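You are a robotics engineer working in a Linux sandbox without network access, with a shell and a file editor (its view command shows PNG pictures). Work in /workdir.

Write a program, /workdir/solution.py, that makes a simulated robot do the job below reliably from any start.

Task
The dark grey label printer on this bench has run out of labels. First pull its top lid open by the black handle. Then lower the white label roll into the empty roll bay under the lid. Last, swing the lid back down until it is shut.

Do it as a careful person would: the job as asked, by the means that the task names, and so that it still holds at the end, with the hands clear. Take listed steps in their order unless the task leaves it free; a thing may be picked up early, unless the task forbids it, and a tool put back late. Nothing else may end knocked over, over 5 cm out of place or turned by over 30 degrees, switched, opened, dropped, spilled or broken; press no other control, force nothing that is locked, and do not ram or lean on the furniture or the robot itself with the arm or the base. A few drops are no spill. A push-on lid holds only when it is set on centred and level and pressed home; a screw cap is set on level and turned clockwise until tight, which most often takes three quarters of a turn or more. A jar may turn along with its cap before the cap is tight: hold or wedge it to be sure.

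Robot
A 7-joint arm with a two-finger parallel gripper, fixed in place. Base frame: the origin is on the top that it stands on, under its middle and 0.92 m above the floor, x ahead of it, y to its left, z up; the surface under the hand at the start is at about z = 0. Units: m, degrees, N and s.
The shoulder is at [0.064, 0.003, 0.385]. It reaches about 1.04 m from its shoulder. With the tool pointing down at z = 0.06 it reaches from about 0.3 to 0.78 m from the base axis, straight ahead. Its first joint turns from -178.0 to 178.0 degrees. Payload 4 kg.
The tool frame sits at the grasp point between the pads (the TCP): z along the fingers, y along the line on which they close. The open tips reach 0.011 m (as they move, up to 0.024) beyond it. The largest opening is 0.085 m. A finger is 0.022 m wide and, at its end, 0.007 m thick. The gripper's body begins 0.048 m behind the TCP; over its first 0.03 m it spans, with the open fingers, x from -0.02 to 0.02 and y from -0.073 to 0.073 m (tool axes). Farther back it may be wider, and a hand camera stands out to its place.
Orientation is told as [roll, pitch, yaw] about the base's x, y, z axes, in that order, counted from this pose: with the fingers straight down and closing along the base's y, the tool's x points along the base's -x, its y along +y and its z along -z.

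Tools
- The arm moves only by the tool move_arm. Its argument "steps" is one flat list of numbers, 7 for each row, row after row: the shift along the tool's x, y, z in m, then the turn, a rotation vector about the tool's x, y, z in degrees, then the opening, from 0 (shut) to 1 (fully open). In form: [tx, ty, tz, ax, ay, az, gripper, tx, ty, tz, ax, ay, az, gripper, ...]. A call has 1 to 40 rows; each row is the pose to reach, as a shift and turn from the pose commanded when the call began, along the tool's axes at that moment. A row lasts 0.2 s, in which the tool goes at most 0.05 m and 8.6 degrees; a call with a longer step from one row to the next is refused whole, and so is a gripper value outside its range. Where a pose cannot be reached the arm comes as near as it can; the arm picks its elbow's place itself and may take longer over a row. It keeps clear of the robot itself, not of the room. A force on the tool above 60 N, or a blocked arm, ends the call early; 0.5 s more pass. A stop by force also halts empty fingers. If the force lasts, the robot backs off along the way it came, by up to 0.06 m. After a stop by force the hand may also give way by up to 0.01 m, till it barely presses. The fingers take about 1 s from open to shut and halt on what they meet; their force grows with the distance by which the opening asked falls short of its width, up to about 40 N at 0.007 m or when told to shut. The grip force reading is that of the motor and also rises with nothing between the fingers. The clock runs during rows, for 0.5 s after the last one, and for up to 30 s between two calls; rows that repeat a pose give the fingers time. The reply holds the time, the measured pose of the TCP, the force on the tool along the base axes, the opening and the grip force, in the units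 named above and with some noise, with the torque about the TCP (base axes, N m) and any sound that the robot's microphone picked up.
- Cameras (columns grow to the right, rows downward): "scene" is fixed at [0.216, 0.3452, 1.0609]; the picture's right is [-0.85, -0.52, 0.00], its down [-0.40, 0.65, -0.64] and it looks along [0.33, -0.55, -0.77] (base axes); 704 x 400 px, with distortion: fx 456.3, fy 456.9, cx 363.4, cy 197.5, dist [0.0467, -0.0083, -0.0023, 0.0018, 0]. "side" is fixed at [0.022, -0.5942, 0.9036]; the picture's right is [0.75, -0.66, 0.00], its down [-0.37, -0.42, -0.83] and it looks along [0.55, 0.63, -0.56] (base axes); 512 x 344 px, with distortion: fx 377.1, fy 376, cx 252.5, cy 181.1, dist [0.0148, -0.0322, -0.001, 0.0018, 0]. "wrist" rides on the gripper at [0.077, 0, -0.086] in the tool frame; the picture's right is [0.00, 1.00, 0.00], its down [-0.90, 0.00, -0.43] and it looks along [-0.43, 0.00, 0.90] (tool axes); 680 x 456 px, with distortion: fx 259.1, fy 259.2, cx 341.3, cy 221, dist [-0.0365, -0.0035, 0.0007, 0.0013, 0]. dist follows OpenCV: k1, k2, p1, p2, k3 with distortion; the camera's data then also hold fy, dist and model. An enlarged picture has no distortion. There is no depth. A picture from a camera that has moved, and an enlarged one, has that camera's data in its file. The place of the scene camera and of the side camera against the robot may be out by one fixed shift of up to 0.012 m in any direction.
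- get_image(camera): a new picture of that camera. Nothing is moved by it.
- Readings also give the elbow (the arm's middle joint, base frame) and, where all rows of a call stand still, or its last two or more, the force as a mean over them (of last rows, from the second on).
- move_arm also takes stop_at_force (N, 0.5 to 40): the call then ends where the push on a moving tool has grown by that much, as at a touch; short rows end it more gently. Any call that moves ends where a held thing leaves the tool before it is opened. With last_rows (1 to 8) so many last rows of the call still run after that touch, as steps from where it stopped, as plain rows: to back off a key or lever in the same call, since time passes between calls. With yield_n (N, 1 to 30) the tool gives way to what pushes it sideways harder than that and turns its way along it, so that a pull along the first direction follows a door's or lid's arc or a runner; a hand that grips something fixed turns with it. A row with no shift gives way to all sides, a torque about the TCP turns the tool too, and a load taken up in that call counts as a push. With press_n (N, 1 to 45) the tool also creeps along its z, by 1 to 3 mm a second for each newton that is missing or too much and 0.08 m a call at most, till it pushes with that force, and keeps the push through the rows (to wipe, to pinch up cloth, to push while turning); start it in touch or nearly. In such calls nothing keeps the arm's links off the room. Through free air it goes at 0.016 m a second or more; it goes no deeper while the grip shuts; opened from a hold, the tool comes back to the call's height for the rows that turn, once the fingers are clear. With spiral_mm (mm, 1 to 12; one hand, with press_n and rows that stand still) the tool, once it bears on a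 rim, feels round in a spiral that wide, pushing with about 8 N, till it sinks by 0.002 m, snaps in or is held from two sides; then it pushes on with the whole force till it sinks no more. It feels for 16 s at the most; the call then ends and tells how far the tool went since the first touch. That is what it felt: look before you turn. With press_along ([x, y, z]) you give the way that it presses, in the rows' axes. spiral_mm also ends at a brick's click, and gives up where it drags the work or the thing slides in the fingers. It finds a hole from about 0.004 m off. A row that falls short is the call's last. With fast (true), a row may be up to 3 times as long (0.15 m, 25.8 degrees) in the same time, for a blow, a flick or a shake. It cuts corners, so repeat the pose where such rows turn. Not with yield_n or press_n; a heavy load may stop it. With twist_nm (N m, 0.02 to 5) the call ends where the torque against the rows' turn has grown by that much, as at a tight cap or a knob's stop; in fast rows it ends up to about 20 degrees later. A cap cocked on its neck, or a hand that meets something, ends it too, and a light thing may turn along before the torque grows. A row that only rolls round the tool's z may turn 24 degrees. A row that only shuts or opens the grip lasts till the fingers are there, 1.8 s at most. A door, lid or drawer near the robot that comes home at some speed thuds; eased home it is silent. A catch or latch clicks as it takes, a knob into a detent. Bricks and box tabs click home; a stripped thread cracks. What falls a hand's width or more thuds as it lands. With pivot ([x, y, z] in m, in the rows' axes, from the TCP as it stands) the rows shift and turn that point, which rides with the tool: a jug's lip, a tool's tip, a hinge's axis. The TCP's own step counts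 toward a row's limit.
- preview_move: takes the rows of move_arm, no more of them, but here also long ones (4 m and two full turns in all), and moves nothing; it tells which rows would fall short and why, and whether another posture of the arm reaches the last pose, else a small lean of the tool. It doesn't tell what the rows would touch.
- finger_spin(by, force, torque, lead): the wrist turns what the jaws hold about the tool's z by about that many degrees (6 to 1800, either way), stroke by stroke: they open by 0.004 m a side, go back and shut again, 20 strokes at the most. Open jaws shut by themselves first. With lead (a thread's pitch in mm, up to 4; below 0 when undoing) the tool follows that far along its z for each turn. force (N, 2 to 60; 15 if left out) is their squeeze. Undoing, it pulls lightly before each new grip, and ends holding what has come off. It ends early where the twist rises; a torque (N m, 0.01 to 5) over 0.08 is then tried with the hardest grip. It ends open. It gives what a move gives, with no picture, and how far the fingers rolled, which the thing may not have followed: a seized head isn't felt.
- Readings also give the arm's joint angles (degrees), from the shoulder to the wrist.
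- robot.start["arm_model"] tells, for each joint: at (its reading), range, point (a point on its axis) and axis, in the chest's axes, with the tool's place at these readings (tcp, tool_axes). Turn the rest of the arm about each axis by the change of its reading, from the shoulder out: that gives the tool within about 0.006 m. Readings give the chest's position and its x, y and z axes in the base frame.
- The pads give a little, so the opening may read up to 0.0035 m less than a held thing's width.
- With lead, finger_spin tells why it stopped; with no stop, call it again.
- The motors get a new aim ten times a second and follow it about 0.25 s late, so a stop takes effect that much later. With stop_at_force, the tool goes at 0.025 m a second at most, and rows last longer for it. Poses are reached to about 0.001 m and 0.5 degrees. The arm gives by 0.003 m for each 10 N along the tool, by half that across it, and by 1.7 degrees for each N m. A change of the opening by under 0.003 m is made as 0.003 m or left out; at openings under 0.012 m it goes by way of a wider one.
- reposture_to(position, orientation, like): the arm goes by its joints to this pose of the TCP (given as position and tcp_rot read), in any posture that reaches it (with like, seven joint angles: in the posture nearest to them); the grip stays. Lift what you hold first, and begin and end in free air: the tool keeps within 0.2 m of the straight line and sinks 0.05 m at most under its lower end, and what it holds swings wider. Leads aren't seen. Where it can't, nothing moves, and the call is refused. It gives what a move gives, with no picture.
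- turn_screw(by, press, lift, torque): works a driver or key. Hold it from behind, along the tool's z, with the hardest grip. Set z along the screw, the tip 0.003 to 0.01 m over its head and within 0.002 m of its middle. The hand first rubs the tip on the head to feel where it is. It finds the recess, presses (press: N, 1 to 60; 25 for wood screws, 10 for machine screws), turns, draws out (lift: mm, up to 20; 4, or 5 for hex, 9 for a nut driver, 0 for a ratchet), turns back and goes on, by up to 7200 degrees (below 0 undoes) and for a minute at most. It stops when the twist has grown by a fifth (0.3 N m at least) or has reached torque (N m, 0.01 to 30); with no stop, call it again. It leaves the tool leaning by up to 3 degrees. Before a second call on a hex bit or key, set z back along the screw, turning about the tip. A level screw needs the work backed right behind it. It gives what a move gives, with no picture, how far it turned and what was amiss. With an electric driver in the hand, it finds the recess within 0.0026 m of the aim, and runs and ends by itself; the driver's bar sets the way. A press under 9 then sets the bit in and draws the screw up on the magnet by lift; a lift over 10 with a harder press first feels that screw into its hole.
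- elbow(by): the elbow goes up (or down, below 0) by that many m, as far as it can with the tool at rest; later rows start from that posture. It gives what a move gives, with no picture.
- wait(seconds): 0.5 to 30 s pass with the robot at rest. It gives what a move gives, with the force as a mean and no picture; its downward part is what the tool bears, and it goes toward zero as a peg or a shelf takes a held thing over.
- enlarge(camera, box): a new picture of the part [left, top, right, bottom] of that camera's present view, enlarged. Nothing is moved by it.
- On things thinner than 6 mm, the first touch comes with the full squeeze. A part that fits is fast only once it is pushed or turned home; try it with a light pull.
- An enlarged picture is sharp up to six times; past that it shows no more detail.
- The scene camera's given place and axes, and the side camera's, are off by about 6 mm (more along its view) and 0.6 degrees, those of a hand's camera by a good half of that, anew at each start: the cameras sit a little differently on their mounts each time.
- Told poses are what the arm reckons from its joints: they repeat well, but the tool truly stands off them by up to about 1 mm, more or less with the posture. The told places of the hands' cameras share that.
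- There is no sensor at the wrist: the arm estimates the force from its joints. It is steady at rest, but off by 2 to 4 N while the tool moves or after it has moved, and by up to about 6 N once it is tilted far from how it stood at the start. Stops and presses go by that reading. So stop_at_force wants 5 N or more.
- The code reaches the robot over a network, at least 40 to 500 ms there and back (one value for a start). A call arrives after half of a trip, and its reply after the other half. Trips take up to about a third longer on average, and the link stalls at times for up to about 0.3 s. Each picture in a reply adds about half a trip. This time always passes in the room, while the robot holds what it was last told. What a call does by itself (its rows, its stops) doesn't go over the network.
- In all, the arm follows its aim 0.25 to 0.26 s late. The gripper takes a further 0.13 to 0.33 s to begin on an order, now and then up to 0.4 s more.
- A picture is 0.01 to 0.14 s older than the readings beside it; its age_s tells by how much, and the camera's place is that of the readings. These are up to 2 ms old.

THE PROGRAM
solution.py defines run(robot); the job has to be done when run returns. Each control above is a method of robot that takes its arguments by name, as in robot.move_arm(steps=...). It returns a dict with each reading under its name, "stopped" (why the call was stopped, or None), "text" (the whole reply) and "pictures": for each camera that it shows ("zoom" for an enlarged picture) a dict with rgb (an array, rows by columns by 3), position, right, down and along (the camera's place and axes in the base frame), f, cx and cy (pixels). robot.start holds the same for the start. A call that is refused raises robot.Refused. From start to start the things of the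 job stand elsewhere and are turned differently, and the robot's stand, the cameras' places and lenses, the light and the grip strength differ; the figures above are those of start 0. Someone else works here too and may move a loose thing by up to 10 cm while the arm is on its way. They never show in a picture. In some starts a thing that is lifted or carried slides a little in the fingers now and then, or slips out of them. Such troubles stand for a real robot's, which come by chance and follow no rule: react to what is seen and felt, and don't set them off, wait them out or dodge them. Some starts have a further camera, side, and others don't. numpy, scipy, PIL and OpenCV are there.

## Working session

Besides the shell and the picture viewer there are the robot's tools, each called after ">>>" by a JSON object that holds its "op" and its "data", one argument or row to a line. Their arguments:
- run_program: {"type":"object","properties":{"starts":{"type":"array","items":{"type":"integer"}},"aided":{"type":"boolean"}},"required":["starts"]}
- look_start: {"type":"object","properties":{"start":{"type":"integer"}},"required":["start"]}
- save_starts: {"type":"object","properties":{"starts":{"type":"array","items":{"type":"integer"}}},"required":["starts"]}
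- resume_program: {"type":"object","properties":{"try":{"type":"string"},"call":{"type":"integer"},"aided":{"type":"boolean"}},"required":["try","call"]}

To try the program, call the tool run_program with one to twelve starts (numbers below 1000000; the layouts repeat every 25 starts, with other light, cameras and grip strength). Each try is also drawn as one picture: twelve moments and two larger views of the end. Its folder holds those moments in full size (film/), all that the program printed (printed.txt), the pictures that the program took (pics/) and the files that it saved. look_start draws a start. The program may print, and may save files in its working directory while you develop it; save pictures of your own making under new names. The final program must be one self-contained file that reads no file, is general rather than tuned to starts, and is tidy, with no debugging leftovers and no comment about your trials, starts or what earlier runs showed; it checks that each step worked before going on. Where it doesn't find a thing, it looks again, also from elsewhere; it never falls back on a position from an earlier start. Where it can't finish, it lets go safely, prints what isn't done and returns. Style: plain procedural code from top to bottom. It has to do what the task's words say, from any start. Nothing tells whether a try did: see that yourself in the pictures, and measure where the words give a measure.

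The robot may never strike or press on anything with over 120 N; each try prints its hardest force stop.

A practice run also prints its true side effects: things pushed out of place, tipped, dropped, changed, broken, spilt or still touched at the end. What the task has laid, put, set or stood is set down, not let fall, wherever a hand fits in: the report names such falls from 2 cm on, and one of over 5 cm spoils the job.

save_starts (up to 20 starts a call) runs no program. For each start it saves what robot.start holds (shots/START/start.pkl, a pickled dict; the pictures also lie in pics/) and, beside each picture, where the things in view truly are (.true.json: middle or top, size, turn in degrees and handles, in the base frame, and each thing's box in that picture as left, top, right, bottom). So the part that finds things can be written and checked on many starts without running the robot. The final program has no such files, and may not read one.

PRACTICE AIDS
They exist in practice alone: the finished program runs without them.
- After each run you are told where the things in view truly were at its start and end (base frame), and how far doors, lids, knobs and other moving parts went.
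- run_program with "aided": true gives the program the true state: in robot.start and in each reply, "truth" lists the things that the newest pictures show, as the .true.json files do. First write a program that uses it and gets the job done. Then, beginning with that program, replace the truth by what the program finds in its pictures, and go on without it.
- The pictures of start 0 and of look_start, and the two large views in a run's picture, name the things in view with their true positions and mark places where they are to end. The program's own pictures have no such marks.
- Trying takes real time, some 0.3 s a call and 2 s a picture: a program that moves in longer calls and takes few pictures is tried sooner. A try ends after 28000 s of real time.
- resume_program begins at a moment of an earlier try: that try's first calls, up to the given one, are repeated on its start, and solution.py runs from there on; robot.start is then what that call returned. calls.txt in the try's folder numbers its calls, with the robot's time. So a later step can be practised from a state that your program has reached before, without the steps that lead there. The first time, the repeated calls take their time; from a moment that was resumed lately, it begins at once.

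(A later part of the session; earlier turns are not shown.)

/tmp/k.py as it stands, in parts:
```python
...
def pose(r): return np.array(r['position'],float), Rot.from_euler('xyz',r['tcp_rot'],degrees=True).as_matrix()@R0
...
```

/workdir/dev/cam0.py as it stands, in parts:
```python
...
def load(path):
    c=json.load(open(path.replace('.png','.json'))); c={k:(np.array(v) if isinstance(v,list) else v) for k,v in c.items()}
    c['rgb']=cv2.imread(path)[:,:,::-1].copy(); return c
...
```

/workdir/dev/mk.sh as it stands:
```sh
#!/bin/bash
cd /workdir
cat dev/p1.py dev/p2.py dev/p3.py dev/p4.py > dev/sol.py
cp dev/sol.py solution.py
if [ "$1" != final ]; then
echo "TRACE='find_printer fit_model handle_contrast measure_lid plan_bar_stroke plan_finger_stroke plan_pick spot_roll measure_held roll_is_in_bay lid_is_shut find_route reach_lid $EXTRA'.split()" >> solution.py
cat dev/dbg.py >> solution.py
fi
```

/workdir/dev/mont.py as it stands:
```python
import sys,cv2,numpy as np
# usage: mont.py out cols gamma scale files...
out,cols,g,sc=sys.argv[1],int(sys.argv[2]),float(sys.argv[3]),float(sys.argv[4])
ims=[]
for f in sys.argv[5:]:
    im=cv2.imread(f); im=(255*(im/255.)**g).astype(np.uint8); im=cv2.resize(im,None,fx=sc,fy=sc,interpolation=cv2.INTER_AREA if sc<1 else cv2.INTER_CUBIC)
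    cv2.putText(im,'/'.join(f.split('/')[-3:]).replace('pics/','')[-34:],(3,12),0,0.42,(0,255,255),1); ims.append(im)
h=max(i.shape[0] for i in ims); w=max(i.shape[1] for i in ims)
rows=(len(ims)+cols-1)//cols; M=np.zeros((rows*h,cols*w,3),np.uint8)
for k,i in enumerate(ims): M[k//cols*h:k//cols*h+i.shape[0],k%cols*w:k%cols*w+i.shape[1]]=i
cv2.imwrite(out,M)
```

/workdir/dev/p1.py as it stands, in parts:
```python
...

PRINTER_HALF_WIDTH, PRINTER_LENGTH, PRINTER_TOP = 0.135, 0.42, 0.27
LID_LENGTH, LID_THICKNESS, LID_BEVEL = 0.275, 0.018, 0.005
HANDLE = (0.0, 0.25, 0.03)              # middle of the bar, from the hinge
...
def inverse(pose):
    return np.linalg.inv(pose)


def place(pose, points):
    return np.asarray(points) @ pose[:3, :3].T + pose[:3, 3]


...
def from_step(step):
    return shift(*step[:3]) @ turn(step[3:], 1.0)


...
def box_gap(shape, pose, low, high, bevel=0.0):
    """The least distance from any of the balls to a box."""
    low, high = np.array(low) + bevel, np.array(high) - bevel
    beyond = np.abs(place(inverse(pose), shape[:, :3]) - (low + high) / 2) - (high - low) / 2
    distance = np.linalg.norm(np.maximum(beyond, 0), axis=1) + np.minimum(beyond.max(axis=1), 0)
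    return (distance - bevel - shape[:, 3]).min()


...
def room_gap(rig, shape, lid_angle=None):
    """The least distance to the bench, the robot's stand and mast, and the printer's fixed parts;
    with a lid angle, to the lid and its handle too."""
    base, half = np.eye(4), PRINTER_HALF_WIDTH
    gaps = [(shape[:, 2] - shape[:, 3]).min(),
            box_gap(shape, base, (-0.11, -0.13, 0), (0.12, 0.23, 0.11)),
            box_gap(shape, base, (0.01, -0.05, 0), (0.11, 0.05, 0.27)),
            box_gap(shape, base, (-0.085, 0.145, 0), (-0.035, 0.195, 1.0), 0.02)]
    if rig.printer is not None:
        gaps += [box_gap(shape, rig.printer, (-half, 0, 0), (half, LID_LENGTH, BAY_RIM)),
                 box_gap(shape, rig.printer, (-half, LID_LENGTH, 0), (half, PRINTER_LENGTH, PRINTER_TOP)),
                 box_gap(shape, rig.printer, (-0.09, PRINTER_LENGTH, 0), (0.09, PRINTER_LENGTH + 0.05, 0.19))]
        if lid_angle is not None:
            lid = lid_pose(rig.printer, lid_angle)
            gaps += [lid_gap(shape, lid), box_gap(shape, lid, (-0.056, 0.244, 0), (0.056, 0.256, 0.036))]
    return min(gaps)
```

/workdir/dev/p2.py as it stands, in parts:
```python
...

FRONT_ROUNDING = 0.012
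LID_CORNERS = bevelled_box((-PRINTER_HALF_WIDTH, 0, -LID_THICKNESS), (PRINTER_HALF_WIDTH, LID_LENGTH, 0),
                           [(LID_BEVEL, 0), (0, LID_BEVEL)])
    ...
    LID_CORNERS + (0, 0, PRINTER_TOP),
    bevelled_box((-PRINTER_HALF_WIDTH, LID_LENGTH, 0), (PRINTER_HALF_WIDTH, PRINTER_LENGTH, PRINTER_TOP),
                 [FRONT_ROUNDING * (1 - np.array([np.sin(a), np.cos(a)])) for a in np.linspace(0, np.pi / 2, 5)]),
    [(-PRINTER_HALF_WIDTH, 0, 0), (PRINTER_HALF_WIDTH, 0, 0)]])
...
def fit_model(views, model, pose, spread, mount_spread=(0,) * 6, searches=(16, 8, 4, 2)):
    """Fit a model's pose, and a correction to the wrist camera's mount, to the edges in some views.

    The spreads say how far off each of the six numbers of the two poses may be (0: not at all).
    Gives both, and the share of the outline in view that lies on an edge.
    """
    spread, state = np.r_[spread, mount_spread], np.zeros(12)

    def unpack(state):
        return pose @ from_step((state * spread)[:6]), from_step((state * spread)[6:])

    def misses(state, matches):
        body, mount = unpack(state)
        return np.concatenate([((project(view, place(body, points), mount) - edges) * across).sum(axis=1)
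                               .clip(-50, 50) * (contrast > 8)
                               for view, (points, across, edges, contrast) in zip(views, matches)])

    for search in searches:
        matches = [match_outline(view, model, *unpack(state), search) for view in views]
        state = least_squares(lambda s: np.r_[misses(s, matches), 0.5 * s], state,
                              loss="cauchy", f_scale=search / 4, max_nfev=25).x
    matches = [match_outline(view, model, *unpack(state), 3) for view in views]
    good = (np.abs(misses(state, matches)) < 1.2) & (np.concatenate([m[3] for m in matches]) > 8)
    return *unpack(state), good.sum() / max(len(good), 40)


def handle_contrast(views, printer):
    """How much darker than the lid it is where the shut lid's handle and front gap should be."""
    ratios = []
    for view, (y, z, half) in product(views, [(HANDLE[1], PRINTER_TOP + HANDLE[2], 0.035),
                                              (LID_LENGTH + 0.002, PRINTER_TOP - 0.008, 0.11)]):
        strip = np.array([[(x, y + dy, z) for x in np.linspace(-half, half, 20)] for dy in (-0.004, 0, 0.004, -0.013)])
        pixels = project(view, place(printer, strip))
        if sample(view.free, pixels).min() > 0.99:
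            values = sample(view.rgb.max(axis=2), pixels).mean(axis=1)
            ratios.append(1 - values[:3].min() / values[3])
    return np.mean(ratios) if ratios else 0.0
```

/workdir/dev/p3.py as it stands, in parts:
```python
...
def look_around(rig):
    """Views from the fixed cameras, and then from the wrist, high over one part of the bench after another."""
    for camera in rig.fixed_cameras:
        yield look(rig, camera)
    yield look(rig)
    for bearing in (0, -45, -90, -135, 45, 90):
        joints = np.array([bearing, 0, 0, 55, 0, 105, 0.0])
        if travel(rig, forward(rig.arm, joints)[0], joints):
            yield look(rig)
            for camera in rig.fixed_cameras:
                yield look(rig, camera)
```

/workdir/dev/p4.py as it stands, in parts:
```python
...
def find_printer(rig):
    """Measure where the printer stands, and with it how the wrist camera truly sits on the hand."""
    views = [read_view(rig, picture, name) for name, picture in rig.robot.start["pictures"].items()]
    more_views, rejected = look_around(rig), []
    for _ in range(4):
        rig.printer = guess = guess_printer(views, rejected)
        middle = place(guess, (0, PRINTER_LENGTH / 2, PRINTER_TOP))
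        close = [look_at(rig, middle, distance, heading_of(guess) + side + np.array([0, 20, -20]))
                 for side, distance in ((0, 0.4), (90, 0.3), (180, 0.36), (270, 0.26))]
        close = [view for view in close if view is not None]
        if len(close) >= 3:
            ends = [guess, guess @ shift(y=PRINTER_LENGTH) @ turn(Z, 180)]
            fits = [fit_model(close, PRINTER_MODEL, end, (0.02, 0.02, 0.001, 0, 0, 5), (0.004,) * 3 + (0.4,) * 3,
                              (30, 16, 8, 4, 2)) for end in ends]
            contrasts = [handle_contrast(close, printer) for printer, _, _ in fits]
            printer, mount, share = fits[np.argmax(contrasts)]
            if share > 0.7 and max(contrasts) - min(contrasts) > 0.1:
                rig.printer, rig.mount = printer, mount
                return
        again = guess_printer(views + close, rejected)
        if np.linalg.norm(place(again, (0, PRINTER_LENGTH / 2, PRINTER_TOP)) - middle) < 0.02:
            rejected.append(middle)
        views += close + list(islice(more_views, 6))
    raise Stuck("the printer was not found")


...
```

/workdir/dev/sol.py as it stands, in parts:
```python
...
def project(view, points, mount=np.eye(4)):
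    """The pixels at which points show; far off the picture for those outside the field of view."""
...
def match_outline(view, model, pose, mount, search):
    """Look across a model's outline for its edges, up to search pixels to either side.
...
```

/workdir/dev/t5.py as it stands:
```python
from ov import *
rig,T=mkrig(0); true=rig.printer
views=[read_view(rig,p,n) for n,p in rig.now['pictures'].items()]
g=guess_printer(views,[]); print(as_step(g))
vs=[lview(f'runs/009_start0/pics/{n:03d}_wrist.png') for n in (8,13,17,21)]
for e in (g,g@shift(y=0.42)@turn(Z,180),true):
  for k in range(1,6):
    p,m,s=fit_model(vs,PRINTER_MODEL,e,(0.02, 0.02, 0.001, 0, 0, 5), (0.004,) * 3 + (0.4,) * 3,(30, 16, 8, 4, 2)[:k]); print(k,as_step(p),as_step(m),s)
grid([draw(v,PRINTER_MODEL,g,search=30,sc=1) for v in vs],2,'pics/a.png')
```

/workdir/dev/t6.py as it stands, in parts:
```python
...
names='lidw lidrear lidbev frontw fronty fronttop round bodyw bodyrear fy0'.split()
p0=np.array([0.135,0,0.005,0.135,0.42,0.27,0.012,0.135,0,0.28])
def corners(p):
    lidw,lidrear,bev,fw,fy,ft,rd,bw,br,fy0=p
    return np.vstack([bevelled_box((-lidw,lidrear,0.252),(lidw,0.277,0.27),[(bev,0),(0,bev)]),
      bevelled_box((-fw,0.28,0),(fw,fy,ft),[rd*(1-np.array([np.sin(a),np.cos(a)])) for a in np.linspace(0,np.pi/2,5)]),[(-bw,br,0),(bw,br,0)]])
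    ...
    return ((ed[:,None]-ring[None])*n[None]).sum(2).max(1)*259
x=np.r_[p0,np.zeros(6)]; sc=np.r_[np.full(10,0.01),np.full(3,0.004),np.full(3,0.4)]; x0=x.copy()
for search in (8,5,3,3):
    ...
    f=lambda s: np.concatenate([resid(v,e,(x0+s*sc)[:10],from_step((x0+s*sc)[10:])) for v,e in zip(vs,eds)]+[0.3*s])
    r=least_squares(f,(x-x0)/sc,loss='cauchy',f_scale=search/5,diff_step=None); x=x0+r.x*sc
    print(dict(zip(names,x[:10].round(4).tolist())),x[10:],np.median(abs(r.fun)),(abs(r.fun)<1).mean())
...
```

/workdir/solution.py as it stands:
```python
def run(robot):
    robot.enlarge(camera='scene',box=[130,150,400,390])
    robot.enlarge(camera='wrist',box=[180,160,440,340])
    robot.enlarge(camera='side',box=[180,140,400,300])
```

View /workdir/pics/a.png

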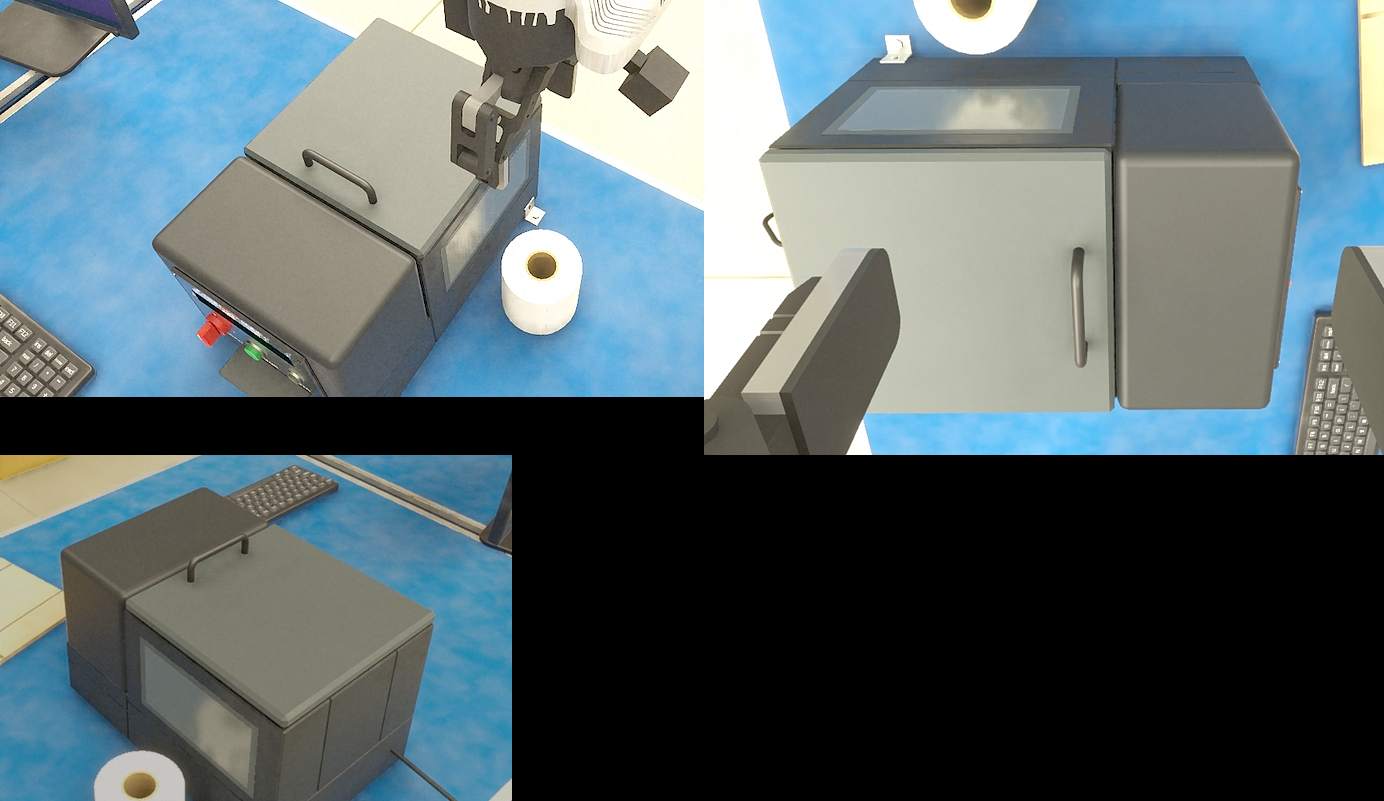

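```bash
cd /workdir; cat >> dev/t6.py <<'E'
m=from_step(x[10:])
for f,v in zip(files,vs):
    model=SimpleNamespace(bodies=[(corners(x[:10]),1)],channel=np.max,spacing=0.005,lowest=0.04)
    pts,ac,ed,c=match_outline(v,model,true,m,3); r=((ed-project(v,place(true,pts),m))*ac).sum(1)
    out=f[-13:-10]+' cam'+str(place(inverse(true),v.pose[:3,3]).round(2))
    top=pts[:,2]>0.24
    for nm,sel in (('rear',top&(pts[:,1]<0.008)),('lidL',top&(pts[:,0]<-0.13)&(pts[:,1]>0.01)&(pts[:,1]<0.27)),('lidR',top&(pts[:,0]>0.13)&(pts[:,1]>0.01)&(pts[:,1]<0.27)),
        ('frL',top&(pts[:,0]<-0.13)&(pts[:,1]>0.29)&(pts[:,1]<0.41)),('frR',top&(pts[:,0]>0.13)&(pts[:,1]>0.29)&(pts[:,1]<0.41)),('front',top&(pts[:,1]>0.42)),('vert',~top)):
        sel=sel&(c>10)
        out+=f' {nm} '+(f'{np.median(r[sel]):+.2f}/{np.median(abs(r[sel]-np.median(r[sel]))):.2f}' if sel.sum()>4 else '          ')
    print(out)
E
python3 dev/t6.py
```

```text
{'lidw': 0.1409, 'lidrear': -0.0034, 'lidbev': 0.009, 'frontw': 0.1407, 'fronty': 0.4318, 'fronttop': 0.264, 'round': 0.0124, 'bodyw': 0.1436, 'bodyrear': 0.0031, 'fy0': 0.28} [ 0.0025  0.0017 -0.0017 -0.0848  0.077   0.1198] 0.4716423727750167 0.7504244482173175
{'lidw': 0.1407, 'lidrear': -0.003, 'lidbev': 0.0085, 'frontw': 0.1411, 'fronty': 0.4339, 'fronttop': 0.2622, 'round': 0.0127, 'bodyw': 0.1428, 'bodyrear': 0.0036, 'fy0': 0.28} [ 0.0031  0.0016 -0.0017 -0.1136  0.0485  0.0542] 0.47479268153065707 0.7105746523222252
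{'lidw': 0.1407, 'lidrear': -0.0031, 'lidbev': 0.009, 'frontw': 0.141, 'fronty': 0.4335, 'fronttop': 0.2621, 'round': 0.0123, 'bodyw': 0.1428, 'bodyrear': 0.0038, 'fy0': 0.28} [ 0.0031  0.0013 -0.0015 -0.1325  0.0469  0.0613] 0.45873734971151686 0.7130890052356021
{'lidw': 0.1407, 'lidrear': -0.0031, 'lidbev': 0.0089, 'frontw': 0.141, 'fronty': 0.4333, 'fronttop': 0.262, 'round': 0.0119, 'bodyw': 0.1428, 'bodyrear': 0.004, 'fy0': 0.28} [ 0.0032  0.0013 -0.0016 -0.1378  0.0453  0.0588] 0.4510407633771707 0.7148090005232862
000 cam[-0.36  0.29  0.72] rear +0.14/0.38 lidL            lidR            frL            frR            front -0.31/0.18 vert +0.20/1.38
008 cam[-0.14  0.22  0.65] rear -0.73/0.11 lidL +0.09/0.20 lidR +0.25/0.25 frL -0.06/0.11 frR -0.37/0.39 front -0.11/0.22 vert           
013 cam[-0.    0.18  0.57] rear            lidL +1.71/0.16 lidR -1.08/0.06 frL +0.92/0.29 frR -1.87/0.31 front -0.05/0.02 vert           
017 cam[-0.03  0.22  0.63] rear -0.58/0.23 lidL +0.30/0.21 lidR -0.50/0.34 frL +0.10/0.39 frR -1.46/0.58 front -0.86/0.15 vert           
021 cam[-0.    0.26  0.53] rear -0.38/0.11 lidL +1.38/0.20 lidR -0.13/0.17 frL +0.36/0.45 frR -2.10/0.14 front            vert           
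030 cam[-0.18  0.22  0.8 ] rear +2.56/0.20 lidL            lidR -0.25/0.20 frL            frR -0.86/0.31 front +0.05/0.25 vert -0.33/0.17
038 cam[-0.13  0.35  0.65] rear +0.46/0.16 lidL +0.13/0.24 lidR +0.29/0.17 frL +0.32/0.06 frR -0.56/0.38 front +0.77/0.46 vert           
046 cam[-0.06  0.31  0.56] rear            lidL            lidR -0.14/0.04 frL +0.24/0.39 frR -0.42/0.65 front -0.14/0.24 vert           
050 cam[-0.02  0.35  0.63] rear +0.31/0.29 lidL -0.02/0.22 lidR +0.11/0.23 frL -0.27/0.46 frR -0.93/0.55 front +0.89/0.38 vert           
054 cam[0.   0.41 0.53] rear            lidL +1.11/0.14 lidR +0.05/0.27 frL +1.17/0.93 frR -0.80/0.59 front -2.46/1.54 vert           
059 cam[-0.3  -0.07  0.8 ] rear -1.21/0.71 lidL            lidR +0.21/0.07 frL            frR +0.02/0.61 front +1.04/0.06 vert -0.58/0.49
073 cam[-0.15  0.24  0.67] rear            lidL            lidR -0.30/0.12 frL            frR -0.76/0.42 front -0.46/0.24 vert -0.33/0.11
077 cam[-0.1   0.3   0.57] rear +0.08/0.11 lidL +0.25/0.19 lidR            frL +0.22/0.29 frR            front -0.04/0.10 vert           
081 cam[-0.14  0.35  0.63] rear -0.26/0.15 lidL +0.12/0.17 lidR +0.04/0.19 frL -0.13/0.14 frR -0.52/0.70 front +2.04/0.27 vert           
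085 cam[-0.18  0.3   0.53] rear +0.19/0.17 lidL            lidR            frL            frR            front +0.44/0.32 vert -0.04/0.18
101 cam[-0.3   0.51  0.8 ] rear +0.14/0.16 lidL            lidR +0.94/0.12 frL            frR +0.46/0.40 front -1.17/1.14 vert -2.53/0.37
107 cam[-0.15  0.26  0.67] rear            lidL            lidR -0.44/0.14 frL            frR -0.73/0.44 front -0.36/0.20 vert -0.48/0.31
110 cam[-0.1   0.3   0.57] rear -0.06/0.10 lidL +0.33/0.17 lidR            frL +0.23/0.23 frR            front +0.30/0.21 vert           
114 cam[-0.13  0.36  0.63] rear -0.11/0.05 lidL +0.14/0.18 lidR -0.11/0.21 frL +0.06/0.06 frR -0.64/0.67 front +2.12/0.55 vert           
117 cam[-0.18  0.32  0.53] rear -0.05/0.10 lidL            lidR            frL            frR            front +0.97/0.25 vert +0.12/0.13
```

```bash
cd /workdir; python3 - <<'E'
import pickle
for s in range(13):
    st=pickle.load(open(f'shots/{s}/start.pkl','rb'))
    print(s, st['pictures']['scene']['position'], st['pictures']['scene']['along'], st['pictures']['side']['position'], st['chest position'])
E
```

```text
0 [0.216  0.3452 1.0609] [ 0.3345 -0.5471 -0.7673] [ 0.022  -0.5942  0.9036] [-0.0, 0.0001, 0.3848]
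1 [ 0.5371 -0.6778  1.3797] [-0.1728  0.6292 -0.7578] [0.8995 0.0567 1.1109] [-0.0001, -0.0001, 0.385]
2 [ 1.0716 -0.1664  0.8744] [-0.779   0.3446 -0.5239] [ 0.8448 -0.8264  1.0748] [-0.0002, 0.0, 0.3847]
3 [0.879  0.4335 1.0466] [-0.5392 -0.3097 -0.7832] [ 1.0789 -0.2239  1.3271] [0.0001, 0.0003, 0.3847]
4 [ 0.6127 -0.4763  1.0417] [-0.1109  0.6663 -0.7374] [ 1.0197 -0.0107  1.0414] [0.0, 0.0, 0.385]
5 [ 0.8369 -0.588   0.9637] [-0.3915  0.63   -0.6707] [ 0.0997 -0.713   0.8801] [0.0002, -0.0001, 0.3847]
6 [-0.0516 -1.1463  1.0621] [ 0.2538  0.6533 -0.7133] [ 0.855  -0.0882  1.0225] [-0.0, -0.0, 0.3847]
7 [ 0.9743 -0.0413  1.0395] [-0.5944  0.2793 -0.7541] [ 1.057  -1.1048  1.1865] [-0.0, 0.0, 0.3849]
8 [0.9406 0.2037 1.0173] [-0.6138 -0.3929 -0.6848] [ 0.6949 -0.7028  1.0167] [-0.0, -0.0, 0.3848]
9 [ 0.5136 -0.4348  1.0822] [-0.0911  0.6187 -0.7803] [1.0223 0.3297 1.0827] [-0.0, 0.0001, 0.3847]
10 [ 0.2407 -0.478   1.0866] [ 0.1561  0.6193 -0.7695] [ 0.8832 -0.3416  1.0865] [0.0001, 0.0, 0.3849]
11 [ 0.8679 -0.4571  1.0834] [-0.3831  0.5741 -0.7237] [0.0422 1.0149 1.3272] [-0.0, 0.0002, 0.3848]
12 [ 0.7846 -0.1284  1.0779] [-0.5012  0.3606 -0.7867] [0.7633 0.4652 1.0774] [0.0, -0.0002, 0.3848]
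```

View /workdir/runs/009_start0/film.png

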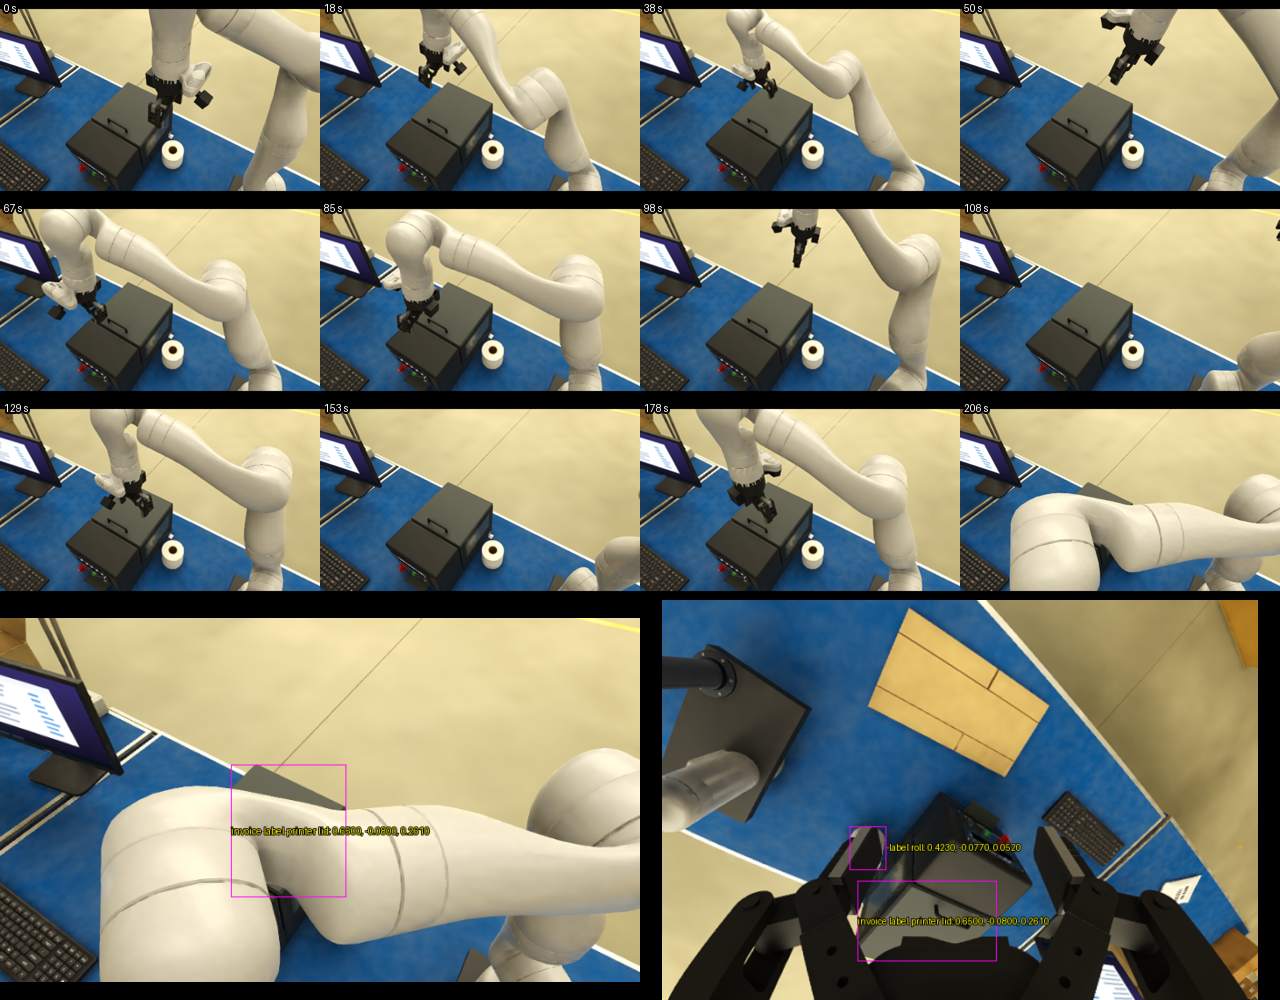

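```bash
cd /workdir; python3 dev/mont.py pics/a.png 3 0.7 0.9 shots/2/pics/000_scene.png shots/2/pics/000_side.png shots/7/pics/000_side.png shots/5/pics/000_side.png shots/3/pics/000_side.png shots/8/pics/000_side.png
```

```text
(no output)
```

View /workdir/pics/a.png

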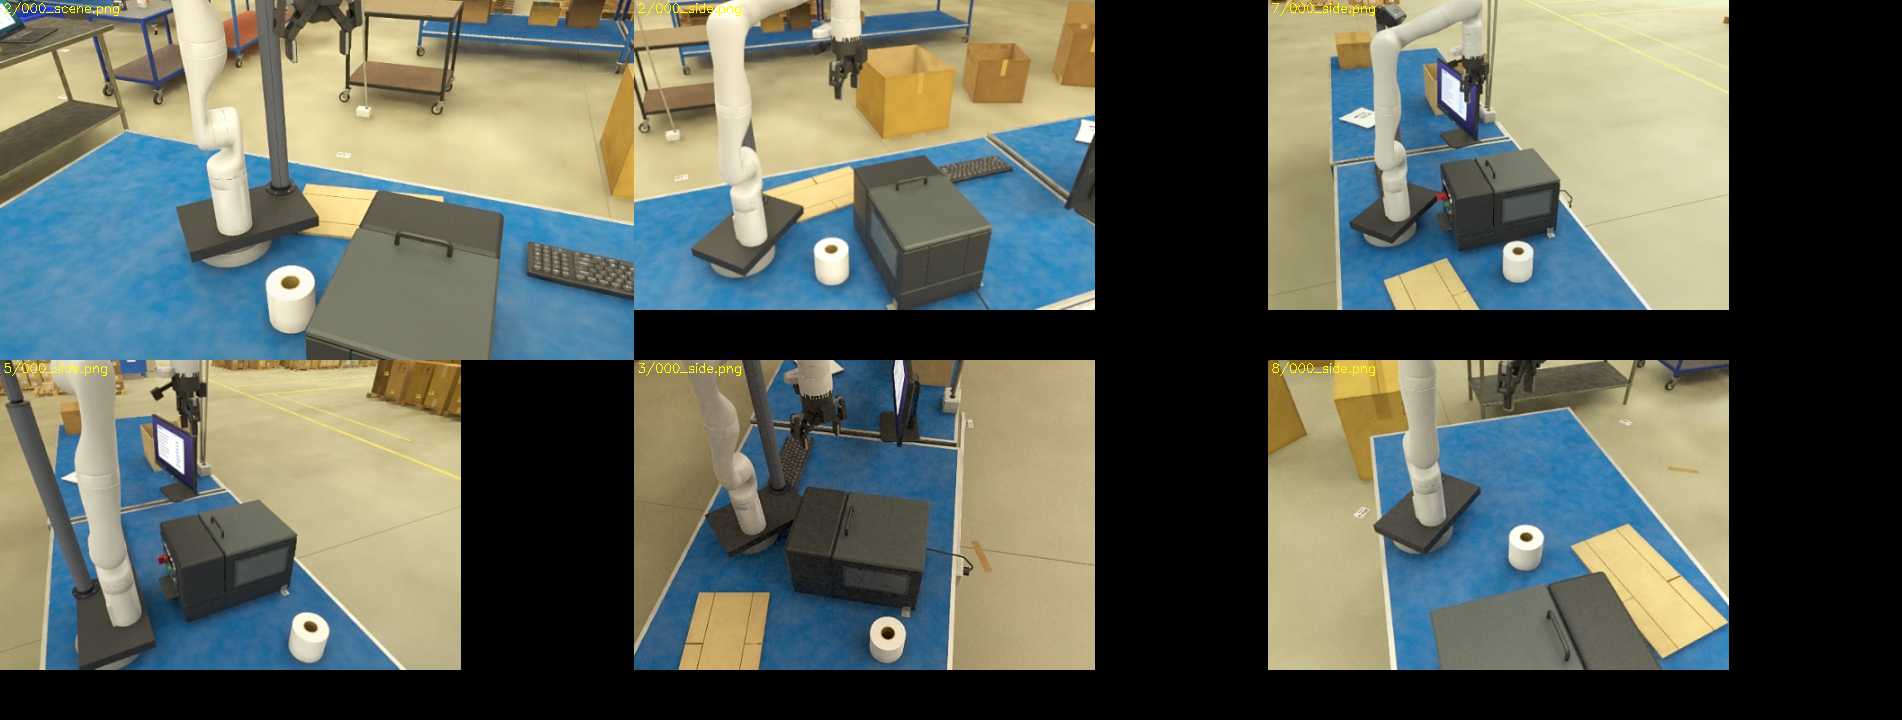

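```bash
cd /workdir; python3 - <<'E'
import re
s=open('dev/t6.py').read()
s=s.replace("p0=np.array([0.135,0,0.005,0.135,0.42,0.27,0.012,0.135,0,0.28])","p0=np.array([0.14,0,0.005,0.14,0.433,0.263,0.012,0.14,0,0.28])")
s=s.replace("sc=np.r_[np.full(10,0.01)","sc=np.r_[[0,0,.01,0,.01,.01,.01,0,0,0]")
s=s.replace("(x-x0)/sc","(x-x0)/np.maximum(sc,1e-9)")
open('dev/t7.py','w').write(s)
E
python3 dev/t7.py
```

```text
{'lidw': 0.14, 'lidrear': 0.0, 'lidbev': 0.0084, 'frontw': 0.14, 'fronty': 0.4333, 'fronttop': 0.2596, 'round': 0.0104, 'bodyw': 0.14, 'bodyrear': 0.0, 'fy0': 0.28} [ 0.0036  0.0009  0.0006 -0.0948  0.0216 -0.0413] 0.6378046988361781 0.6676431424766978
{'lidw': 0.14, 'lidrear': 0.0, 'lidbev': 0.0086, 'frontw': 0.14, 'fronty': 0.4333, 'fronttop': 0.2593, 'round': 0.0104, 'bodyw': 0.14, 'bodyrear': 0.0, 'fy0': 0.28} [ 0.0037  0.0008  0.0008 -0.1043  0.0113 -0.0312] 0.626356345722711 0.6759380739963264
{'lidw': 0.14, 'lidrear': 0.0, 'lidbev': 0.009, 'frontw': 0.14, 'fronty': 0.4327, 'fronttop': 0.2587, 'round': 0.0095, 'bodyw': 0.14, 'bodyrear': 0.0, 'fy0': 0.28} [ 0.0039 -0.      0.001  -0.1716 -0.0117  0.0032] 0.5882529207347341 0.6677173627528238
{'lidw': 0.14, 'lidrear': 0.0, 'lidbev': 0.009, 'frontw': 0.14, 'fronty': 0.4327, 'fronttop': 0.2587, 'round': 0.0095, 'bodyw': 0.14, 'bodyrear': 0.0, 'fy0': 0.28} [ 0.0039 -0.      0.001  -0.1716 -0.0117  0.0032] 0.5889366239083833 0.6643007360672976
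000 cam[-0.36  0.29  0.72] rear +0.85/0.27 lidL            lidR            frL            frR            front -0.17/0.18 vert +0.17/1.80
008 cam[-0.14  0.22  0.65] rear +0.22/0.13 lidL +0.05/0.21 lidR -0.06/0.18 frL +0.10/0.17 frR -0.34/0.46 front -0.10/0.21 vert           
013 cam[-0.    0.18  0.57] rear            lidL +1.45/0.18 lidR -1.81/0.08 frL +0.92/0.41 frR -2.19/0.54 front -0.09/0.05 vert           
017 cam[-0.03  0.22  0.63] rear +0.53/0.22 lidL -0.20/0.18 lidR -0.57/0.31 frL +0.03/0.45 frR -1.23/0.68 front -0.98/0.14 vert           
021 cam[-0.    0.26  0.53] rear +0.09/0.14 lidL +0.46/0.13 lidR -0.51/0.22 frL -0.59/0.21 frR -2.44/0.19 front            vert           
030 cam[-0.18  0.22  0.8 ] rear +3.59/0.41 lidL            lidR -0.41/0.25 frL            frR -0.73/0.34 front +0.11/0.29 vert -0.06/0.24
038 cam[-0.13  0.35  0.65] rear +0.88/0.20 lidL +0.11/0.24 lidR +0.18/0.17 frL +0.33/0.11 frR -0.45/0.47 front +1.15/0.64 vert           
046 cam[-0.06  0.31  0.56] rear            lidL            lidR -0.73/0.10 frL +0.10/0.54 frR -0.48/0.85 front +0.08/0.34 vert           
050 cam[-0.02  0.35  0.63] rear +0.36/0.28 lidL -0.57/0.23 lidR +0.10/0.25 frL -0.39/0.47 frR -0.60/0.69 front +1.00/0.43 vert           
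054 cam[0.   0.41 0.53] rear            lidL +0.35/0.04 lidR -0.30/0.19 frL +0.80/0.99 frR -0.69/0.72 front -1.99/2.01 vert           
059 cam[-0.3  -0.07  0.8 ] rear +0.20/0.15 lidL            lidR -0.16/0.06 frL            frR -0.01/0.75 front +1.09/0.09 vert -0.44/0.09
073 cam[-0.15  0.24  0.67] rear            lidL            lidR -1.03/0.09 frL            frR -0.96/0.57 front -0.33/0.23 vert +0.07/0.16
077 cam[-0.1   0.3   0.57] rear +0.33/0.09 lidL +0.58/0.22 lidR            frL +0.84/0.33 frR            front -0.23/0.15 vert           
081 cam[-0.14  0.35  0.63] rear -0.01/0.13 lidL +0.25/0.19 lidR -0.67/0.21 frL +0.43/0.21 frR -1.11/0.74 front +2.10/0.30 vert           
085 cam[-0.18  0.3   0.53] rear +2.35/0.97 lidL            lidR            frL            frR            front +0.63/0.28 vert +0.88/0.34
101 cam[-0.3   0.51  0.8 ] rear -0.12/0.19 lidL            lidR +0.53/0.11 frL            frR +0.27/0.50 front -0.50/1.06 vert -2.11/0.56
107 cam[-0.15  0.26  0.67] rear            lidL            lidR -1.11/0.14 frL            frR -1.07/0.68 front -0.15/0.22 vert -0.10/0.37
110 cam[-0.1   0.3   0.57] rear +0.09/0.10 lidL +0.72/0.26 lidR            frL +0.95/0.33 frR            front +0.10/0.20 vert           
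114 cam[-0.13  0.36  0.63] rear +0.10/0.11 lidL +0.27/0.19 lidR -0.83/0.20 frL +0.49/0.08 frR -1.29/0.83 front +2.27/0.52 vert           
117 cam[-0.18  0.32  0.53] rear            lidL            lidR            frL            frR            front +1.27/0.21 vert +1.01/0.32
```

```bash
cd /workdir; python3 - <<'E'
s=open('dev/p1.py').read()
s=s.replace("PRINTER_HALF_WIDTH, PRINTER_LENGTH, PRINTER_TOP = 0.135, 0.42, 0.27","PRINTER_HALF_WIDTH, PRINTER_LENGTH, PRINTER_TOP = 0.14, 0.433, 0.27\nFRONT_TOP, FRONT_ROUNDING = 0.261, 0.011")
s=s.replace("LID_LENGTH, LID_THICKNESS, LID_BEVEL = 0.275, 0.018, 0.005","LID_LENGTH, LID_THICKNESS, LID_BEVEL = 0.28, 0.018, 0.0075")
s=s.replace("(half, PRINTER_LENGTH, PRINTER_TOP)),","(half, PRINTER_LENGTH, FRONT_TOP)),")
s=s.replace("box_gap(shape, base, (-0.085, 0.145, 0), (-0.035, 0.195, 1.0), 0.02)]","box_gap(shape, base, (-0.085, 0.145, 0), (-0.035, 0.195, 0.8), 0.02),\n            box_gap(shape, base, (-0.11, 0.11, 0.75), (0.0, 0.23, 0.92), 0.02)]")
open('dev/p1.py','w').write(s)
s=open('dev/p2.py').read()
s=s.replace("FRONT_ROUNDING = 0.012\n","")
s=s.replace("(PRINTER_HALF_WIDTH, PRINTER_LENGTH, PRINTER_TOP),\n","(PRINTER_HALF_WIDTH, PRINTER_LENGTH, FRONT_TOP),\n")
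s=s.replace("""        state = least_squares(lambda s: np.r_[misses(s, matches), 0.5 * s], state,
                              loss="cauchy", f_scale=search / 4, max_nfev=25).x
""","""        state = least_squares(lambda s: np.r_[0.15 * search * np.arctan(2 * misses(s, matches) / search), s],
                              state, max_nfev=25).x
""")
s=s.replace("(LID_LENGTH + 0.002, PRINTER_TOP - 0.008, 0.11)","(LID_LENGTH + 0.001, PRINTER_TOP - 0.012, 0.11)")
open('dev/p2.py','w').write(s)
s=open('dev/p3.py').read()
s=s.replace("joints = np.array([bearing, 0, 0, 55, 0, 105, 0.0])","joints = np.array([bearing, 10, 0, 50, 0, 105, 0.0])").replace("(0, -45, -90, -135, 45, 90)","(0, -45, -90, -135, 45, 80)")
open('dev/p3.py','w').write(s)
s=open('dev/p4.py').read()
s=s.replace("(0.02, 0.02, 0.001, 0, 0, 5), (0.004,) * 3 + (0.4,) * 3,","(0.02, 0.02, 0.001, 0, 0, 5), (0.003,) * 3 + (0.25,) * 3,")
open('dev/p4.py','w').write(s)
E
dev/mk.sh; sed -i 's/(0.004,) \* 3 + (0.4,) \* 3/(0.003,) * 3 + (0.25,) * 3/; s/y=0.42/y=0.433/; s/print(k,as_step(p),as_step(m),s)/print(k,as_step(p),as_step(m),s,handle_contrast(vs,p))/' dev/t5.py; python3 dev/t5.py; python3 dev/t2.py 0 1 2 3 4 5 6 7 8 9 10 11 12
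```

```text
[ 0.65   -0.2265  0.      0.      0.      0.    ]
1 [ 0.649  -0.2202  0.0004  0.      0.      0.0611] [ 0.003   0.0047  0.0017  0.3769  0.0111 -0.0001] 0.7217537942664418 0.5951607
2 [ 0.6493 -0.2203  0.0004  0.      0.      0.0976] [ 0.003   0.0024 -0.0003  0.0748  0.0174  0.0186] 0.8198653198653199 0.5879529
3 [ 0.6494 -0.2205  0.0003  0.      0.      0.106 ] [ 0.0028  0.0019 -0.0008 -0.0148  0.0484  0.0332] 0.8164983164983165 0.5781473
4 [ 0.6495 -0.2206  0.0003  0.      0.      0.1228] [ 0.0026  0.0019 -0.0008 -0.0212  0.0761  0.0447] 0.8181818181818182 0.5714811
5 [ 0.6495 -0.2206  0.0002  0.      0.      0.1293] [ 0.0025  0.0017 -0.0008 -0.0386  0.0919  0.0521] 0.8148148148148148 0.5662649
1 [  0.6489   0.2069   0.0005   0.       0.     179.9893] [ 0.0036  0.0051  0.0023  0.3852 -0.0794  0.0388] 0.518581081081081 -0.010507837
2 [   0.6483    0.2066    0.0004   -0.       -0.     -179.8355] [ 0.0035  0.0024  0.      0.0787 -0.0751  0.0697] 0.596964586846543 -0.0108861625
3 [   0.6482    0.2064    0.0002   -0.       -0.     -179.7998] [ 0.0033  0.0015 -0.0005 -0.0377 -0.0276  0.053 ] 0.6037099494097807 -0.010867745
4 [   0.6483    0.2064    0.0001   -0.       -0.     -179.8047] [ 0.0029  0.0011 -0.0006 -0.0847  0.0398  0.0352] 0.606418918918919 -0.010842398
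5 [   0.6484    0.2064    0.       -0.       -0.     -179.8538] [ 0.0026  0.0011 -0.0006 -0.0759  0.0808  0.0182] 0.6097972972972973 -0.0109119415
1 [ 0.649  -0.2202  0.0005  0.      0.      0.0704] [ 0.0032  0.0051  0.0019  0.4064 -0.0027 -0.0012] 0.7162162162162162 0.59684837
2 [ 0.6493 -0.2203  0.0004  0.      0.      0.0964] [ 0.0031  0.0024 -0.0003  0.07    0.0125  0.0185] 0.8181818181818182 0.58802664
3 [ 0.6494 -0.2205  0.0003  0.      0.      0.1056] [ 0.0028  0.0019 -0.0008 -0.0133  0.0483  0.0338] 0.8181818181818182 0.5782925
4 [ 0.6495 -0.2206  0.0003  0.      0.      0.1224] [ 0.0026  0.0019 -0.0008 -0.0222  0.0759  0.0452] 0.8198653198653199 0.5714712
5 [ 0.6495 -0.2206  0.0002  0.      0.      0.1283] [ 0.0025  0.0017 -0.0008 -0.039   0.0918  0.0524] 0.8148148148148148 0.5666472
0 {'lean': -55, 'side': 180, 'tilt': -30, 'end': 92.0, 'tip': 0, 'q': array([ 26.,  26.,   0.,  98.,  52.,  50., -50.])}
    pick 120 (0, 0, array([-16.,  31.,   0., 125.,  -0.,  24., -44.])) [   4.   42.   25.   48.  -16.   93. -166.]
    shut 92 {'lean': -55, 'side': 0, 'tilt': -30, 'end': 0.0, 'tip': 15, 'q': array([ -31.,   42.,   50.,   32.,  -73.,  109., -143.])} 0.3s
1 {'lean': -55, 'side': 180, 'tilt': -30, 'end': 92.0, 'tip': 0, 'q': array([ 75.,  30.,   0.,  91.,  50.,  55., -50.])}
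    pick -165 (0, 0, array([-35.,  28.,   0., 135.,   0.,  18.,  50.])) [  60.   48.   50.   43.  -35.   99. -163.]
    shut 92 {'lean': -55, 'side': 180, 'tilt': -30, 'end': 0.0, 'tip': 0, 'q': array([ -6.,  45., -25.,  30., -28.,  98.,  17.])} 0.5s
2 {'lean': -70, 'side': 180, 'tilt': -30, 'end': 88.0, 'tip': 15, 'q': array([ 52.,  12.,   0., 120.,  62.,  33., -48.])}
    pick -135 (0, 0, array([  6.,  28.,   0., 135.,  -0.,  18.,  39.])) [  22.   34.    0.   60.    0.   86. -157.]
    shut 88 {'lean': -70, 'side': 180, 'tilt': -30, 'end': 0.0, 'tip': 15, 'q': array([ -9.,  35.,   0.,  33., -26.,  95.,  47.])} 0.5s
3 {'lean': -75, 'side': 0, 'tilt': 0, 'end': 70.0, 'tip': 15, 'q': array([ 27.,  -9.,   0., 132., -18.,  30., -59.])}
    push {'lean': -8, 'side': 0, 'tilt': 0, 'end': 92.0, 'tip': 15, 'q': array([ 36.,  10.,   0.,  70.,  -4.,  78., -81.])}
    pick -165 (0, 0, array([10., 60.,  0., 57.,  0., 64.,  5.])) [ 38.  22.   0.  80.  -0.  78. -83.]
    pull {'lean': -13, 'side': 0, 'tilt': 0, 'end': 64.0, 'tip': 0, 'q': array([ 38.,  37.,   0.,  21.,  -2., 110., -84.])}
    shut 64 {'lean': -65, 'side': 0, 'tilt': 0, 'end': 0.0, 'tip': 15, 'q': array([ 38.,  22.,   0.,  49.,  -2.,  93., -83.])} 1.0s
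4 {'lean': -70, 'side': 180, 'tilt': -30, 'end': 78.0, 'tip': 15, 'q': array([ 43.,  17.,   0., 112.,  59.,  29., -37.])}
    push {'lean': -13, 'side': 180, 'tilt': -15, 'end': 92.0, 'tip': 15, 'q': array([23., 27.,  0., 50., 19., 78., 26.])}
    pick 165 (0, 0, array([-18.,  40.,   0., 101.,   0.,  38.,   3.])) [  19.   46.    0.   38.    0.   96. -155.]
    pull {'lean': -18, 'side': 180, 'tilt': -15, 'end': 72.0, 'tip': 0, 'q': array([13., 41.,  0., 17.,  7., 99., 37.])}
    shut 72 {'lean': -60, 'side': 0, 'tilt': -30, 'end': 0.0, 'tip': 15, 'q': array([   8.,   33.,   25.,   38.,  -36.,   89., -130.])} 0.9s
5 {'lean': -75, 'side': 0, 'tilt': 0, 'end': 70.0, 'tip': 15, 'q': array([  30.,   -9.,    0.,  132.,   27.,   34., -140.])}
    push {'lean': -8, 'side': 0, 'tilt': 0, 'end': 92.0, 'tip': 15, 'q': array([  15.,    8.,    0.,   72.,    6.,   78., -106.])}
    pick 150 (0, 0, array([-32.,  52.,   0.,  75.,   0.,  53.,   2.])) [  12.   21.    0.   82.    0.   77. -102.]
    pull {'lean': -8, 'side': 0, 'tilt': 0, 'end': 64.0, 'tip': 15, 'q': array([  13.,   22.,    0.,   49.,    5.,   87., -102.])}
    shut 64 {'lean': -65, 'side': 0, 'tilt': 0, 'end': 0.0, 'tip': 15, 'q': array([  13.,   21.,    0.,   51.,    4.,   93., -102.])} 1.4s
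6 {'lean': -70, 'side': 0, 'tilt': -30, 'end': 72.0, 'tip': 15, 'q': array([-80.,  -1., -25., 135., -63.,  40., -24.])}
    push {'lean': -13, 'side': 0, 'tilt': 0, 'end': 92.0, 'tip': 0, 'q': array([ -25.,   23.,    0.,   49.,    4.,   96., -109.])}
    pick -30 (180, 12, array([-90.,  79.,   0.,  13.,   6.,  77.,  59.])) [-26.  25.   0.  75.  -0.  80.  71.]
    pull {'lean': -13, 'side': 0, 'tilt': 0, 'end': 66.0, 'tip': 15, 'q': array([ -25.,   22.,    0.,   52.,    9.,   80., -109.])}
    shut 66 {'lean': -75, 'side': 0, 'tilt': 0, 'end': 0.0, 'tip': 0, 'q': array([ -27.,   36.,    0.,   22.,    3.,  113., -106.])} 1.0s
7 {'lean': -75, 'side': 0, 'tilt': 0, 'end': 70.0, 'tip': 15, 'q': array([ 27.,  -9.,   0., 132., -18.,  30., -59.])}
    push {'lean': -8, 'side': 0, 'tilt': 0, 'end': 92.0, 'tip': 15, 'q': array([ 36.,  10.,   0.,  70.,  -4.,  77., -81.])}
    pick 180 (0, 0, array([-2., 46.,  0., 88., -0., 46.,  2.])) [ 38.  22.   0.  80.  -0.  78. -83.]
    pull {'lean': -13, 'side': 0, 'tilt': 0, 'end': 64.0, 'tip': 0, 'q': array([ 38.,  37.,   0.,  21.,  -2., 110., -84.])}
    shut 64 {'lean': -65, 'side': 0, 'tilt': 0, 'end': 0.0, 'tip': 15, 'q': array([ 38.,  22.,   0.,  49.,  -2.,  93., -83.])} 0.9s
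8 {'lean': -70, 'side': 180, 'tilt': -15, 'end': 92.0, 'tip': 15, 'q': array([ -9.,  49.,   0.,  48.,  33.,  88., -35.])}
    pick 15 (180, 0, array([ 18.,  30.,   0., 128.,   0.,  22.,  -3.])) [-36.  46.   0.  38.   0.  96.  -9.]
    shut 92 {'lean': -65, 'side': 180, 'tilt': -15, 'end': 0.0, 'tip': 15, 'q': array([-68.,  44., -25.,  10.,   4., 114.,   7.])} 0.8s
9 {'lean': -75, 'side': 0, 'tilt': 0, 'end': 70.0, 'tip': 15, 'q': array([ 28., -10.,   0., 132., -18.,  30., -59.])}
    push {'lean': -8, 'side': 0, 'tilt': 0, 'end': 92.0, 'tip': 15, 'q': array([ 36.,   9.,   0.,  70.,  -4.,  77., -81.])}
    pick 0 (180, 0, array([-1., 66.,  0., 41., -0., 72.,  1.])) [38. 22.  0. 80. -0. 78. 97.]
    pull {'lean': -13, 'side': 0, 'tilt': 0, 'end': 64.0, 'tip': 0, 'q': array([ 38.,  36.,   0.,  21.,  -2., 109., -84.])}
    shut 64 {'lean': -65, 'side': 0, 'tilt': 0, 'end': 0.0, 'tip': 15, 'q': array([ 38.,  22.,   0.,  49.,  -2.,  93., -83.])} 1.2s
10 {'lean': -75, 'side': 0, 'tilt': 0, 'end': 70.0, 'tip': 15, 'q': array([ 27.,  -9.,   0., 132., -18.,  30., -59.])}
    push {'lean': -8, 'side': 0, 'tilt': 0, 'end': 92.0, 'tip': 15, 'q': array([ 36.,  10.,   0.,  70.,  -4.,  77., -81.])}
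    pick -15 (180, 0, array([-17.,  49.,   0.,  82.,   0.,  49.,   2.])) [38. 22.  0. 80.  0. 78. 97.]
    pull {'lean': -13, 'side': 0, 'tilt': 0, 'end': 64.0, 'tip': 0, 'q': array([ 38.,  37.,   0.,  21.,  -2., 110., -84.])}
    shut 64 {'lean': -65, 'side': 0, 'tilt': 0, 'end': 0.0, 'tip': 15, 'q': array([ 38.,  22.,   0.,  49.,  -2.,  93., -83.])} 1.2s
11 {'lean': -75, 'side': 0, 'tilt': -15, 'end': 66.0, 'tip': 15, 'q': array([ 66.,   1.,   0., 125., -11.,  21., -97.])}
    push {'lean': -18, 'side': 0, 'tilt': 0, 'end': 92.0, 'tip': 15, 'q': array([  73.,   12.,    0.,   75.,   17.,   64., -122.])}
    pick 120 (0, 6, array([ -8.,  77.,   0.,  16.,  -4.,  82., -52.])) [  65.   34.    0.   61.   -0.   85. -110.]
    pull {'lean': -23, 'side': 0, 'tilt': 0, 'end': 60.0, 'tip': 0, 'q': array([  66.,   39.,    0.,   22.,    8.,   97., -108.])}
    shut 60 {'lean': -70, 'side': 0, 'tilt': 0, 'end': 0.0, 'tip': 15, 'q': array([  56.,   25.,  -25.,   51.,   24.,   84., -120.])} 1.4s
12 {'lean': -55, 'side': 180, 'tilt': -30, 'end': 92.0, 'tip': 0, 'q': array([ 72.,  22.,   0., 104.,  53.,  50., -54.])}
    pick 180 (0, 0, array([ -4.,  27.,   0., 135.,   0.,  18.,   4.])) [  50.   37.   25.   58.  -15.   88. -164.]
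    shut 92 {'lean': -55, 'side': 180, 'tilt': -30, 'end': 0.0, 'tip': 0, 'q': array([-13.,  46., -25.,  28., -29., 104.,  21.])} 0.5s
```

```bash
cd /workdir; sed -i 's/if share > 0.7 and max(contrasts) - min(contrasts) > 0.1:/if share > 0.55 and max(contrasts) - min(contrasts) > 0.15:/' dev/p4.py; sed -i "s/    print('\\\\n'.join.*//" dev/dbg.py; tail -3 dev/dbg.py; dev/mk.sh
```

```text
    for t in robot.start.get('truth') or []: print('TRUE', {k: v for k, v in t.items() if k in ('name', 'pivot', 'axis', 'centre')})
    _run(_Robot(robot))
```

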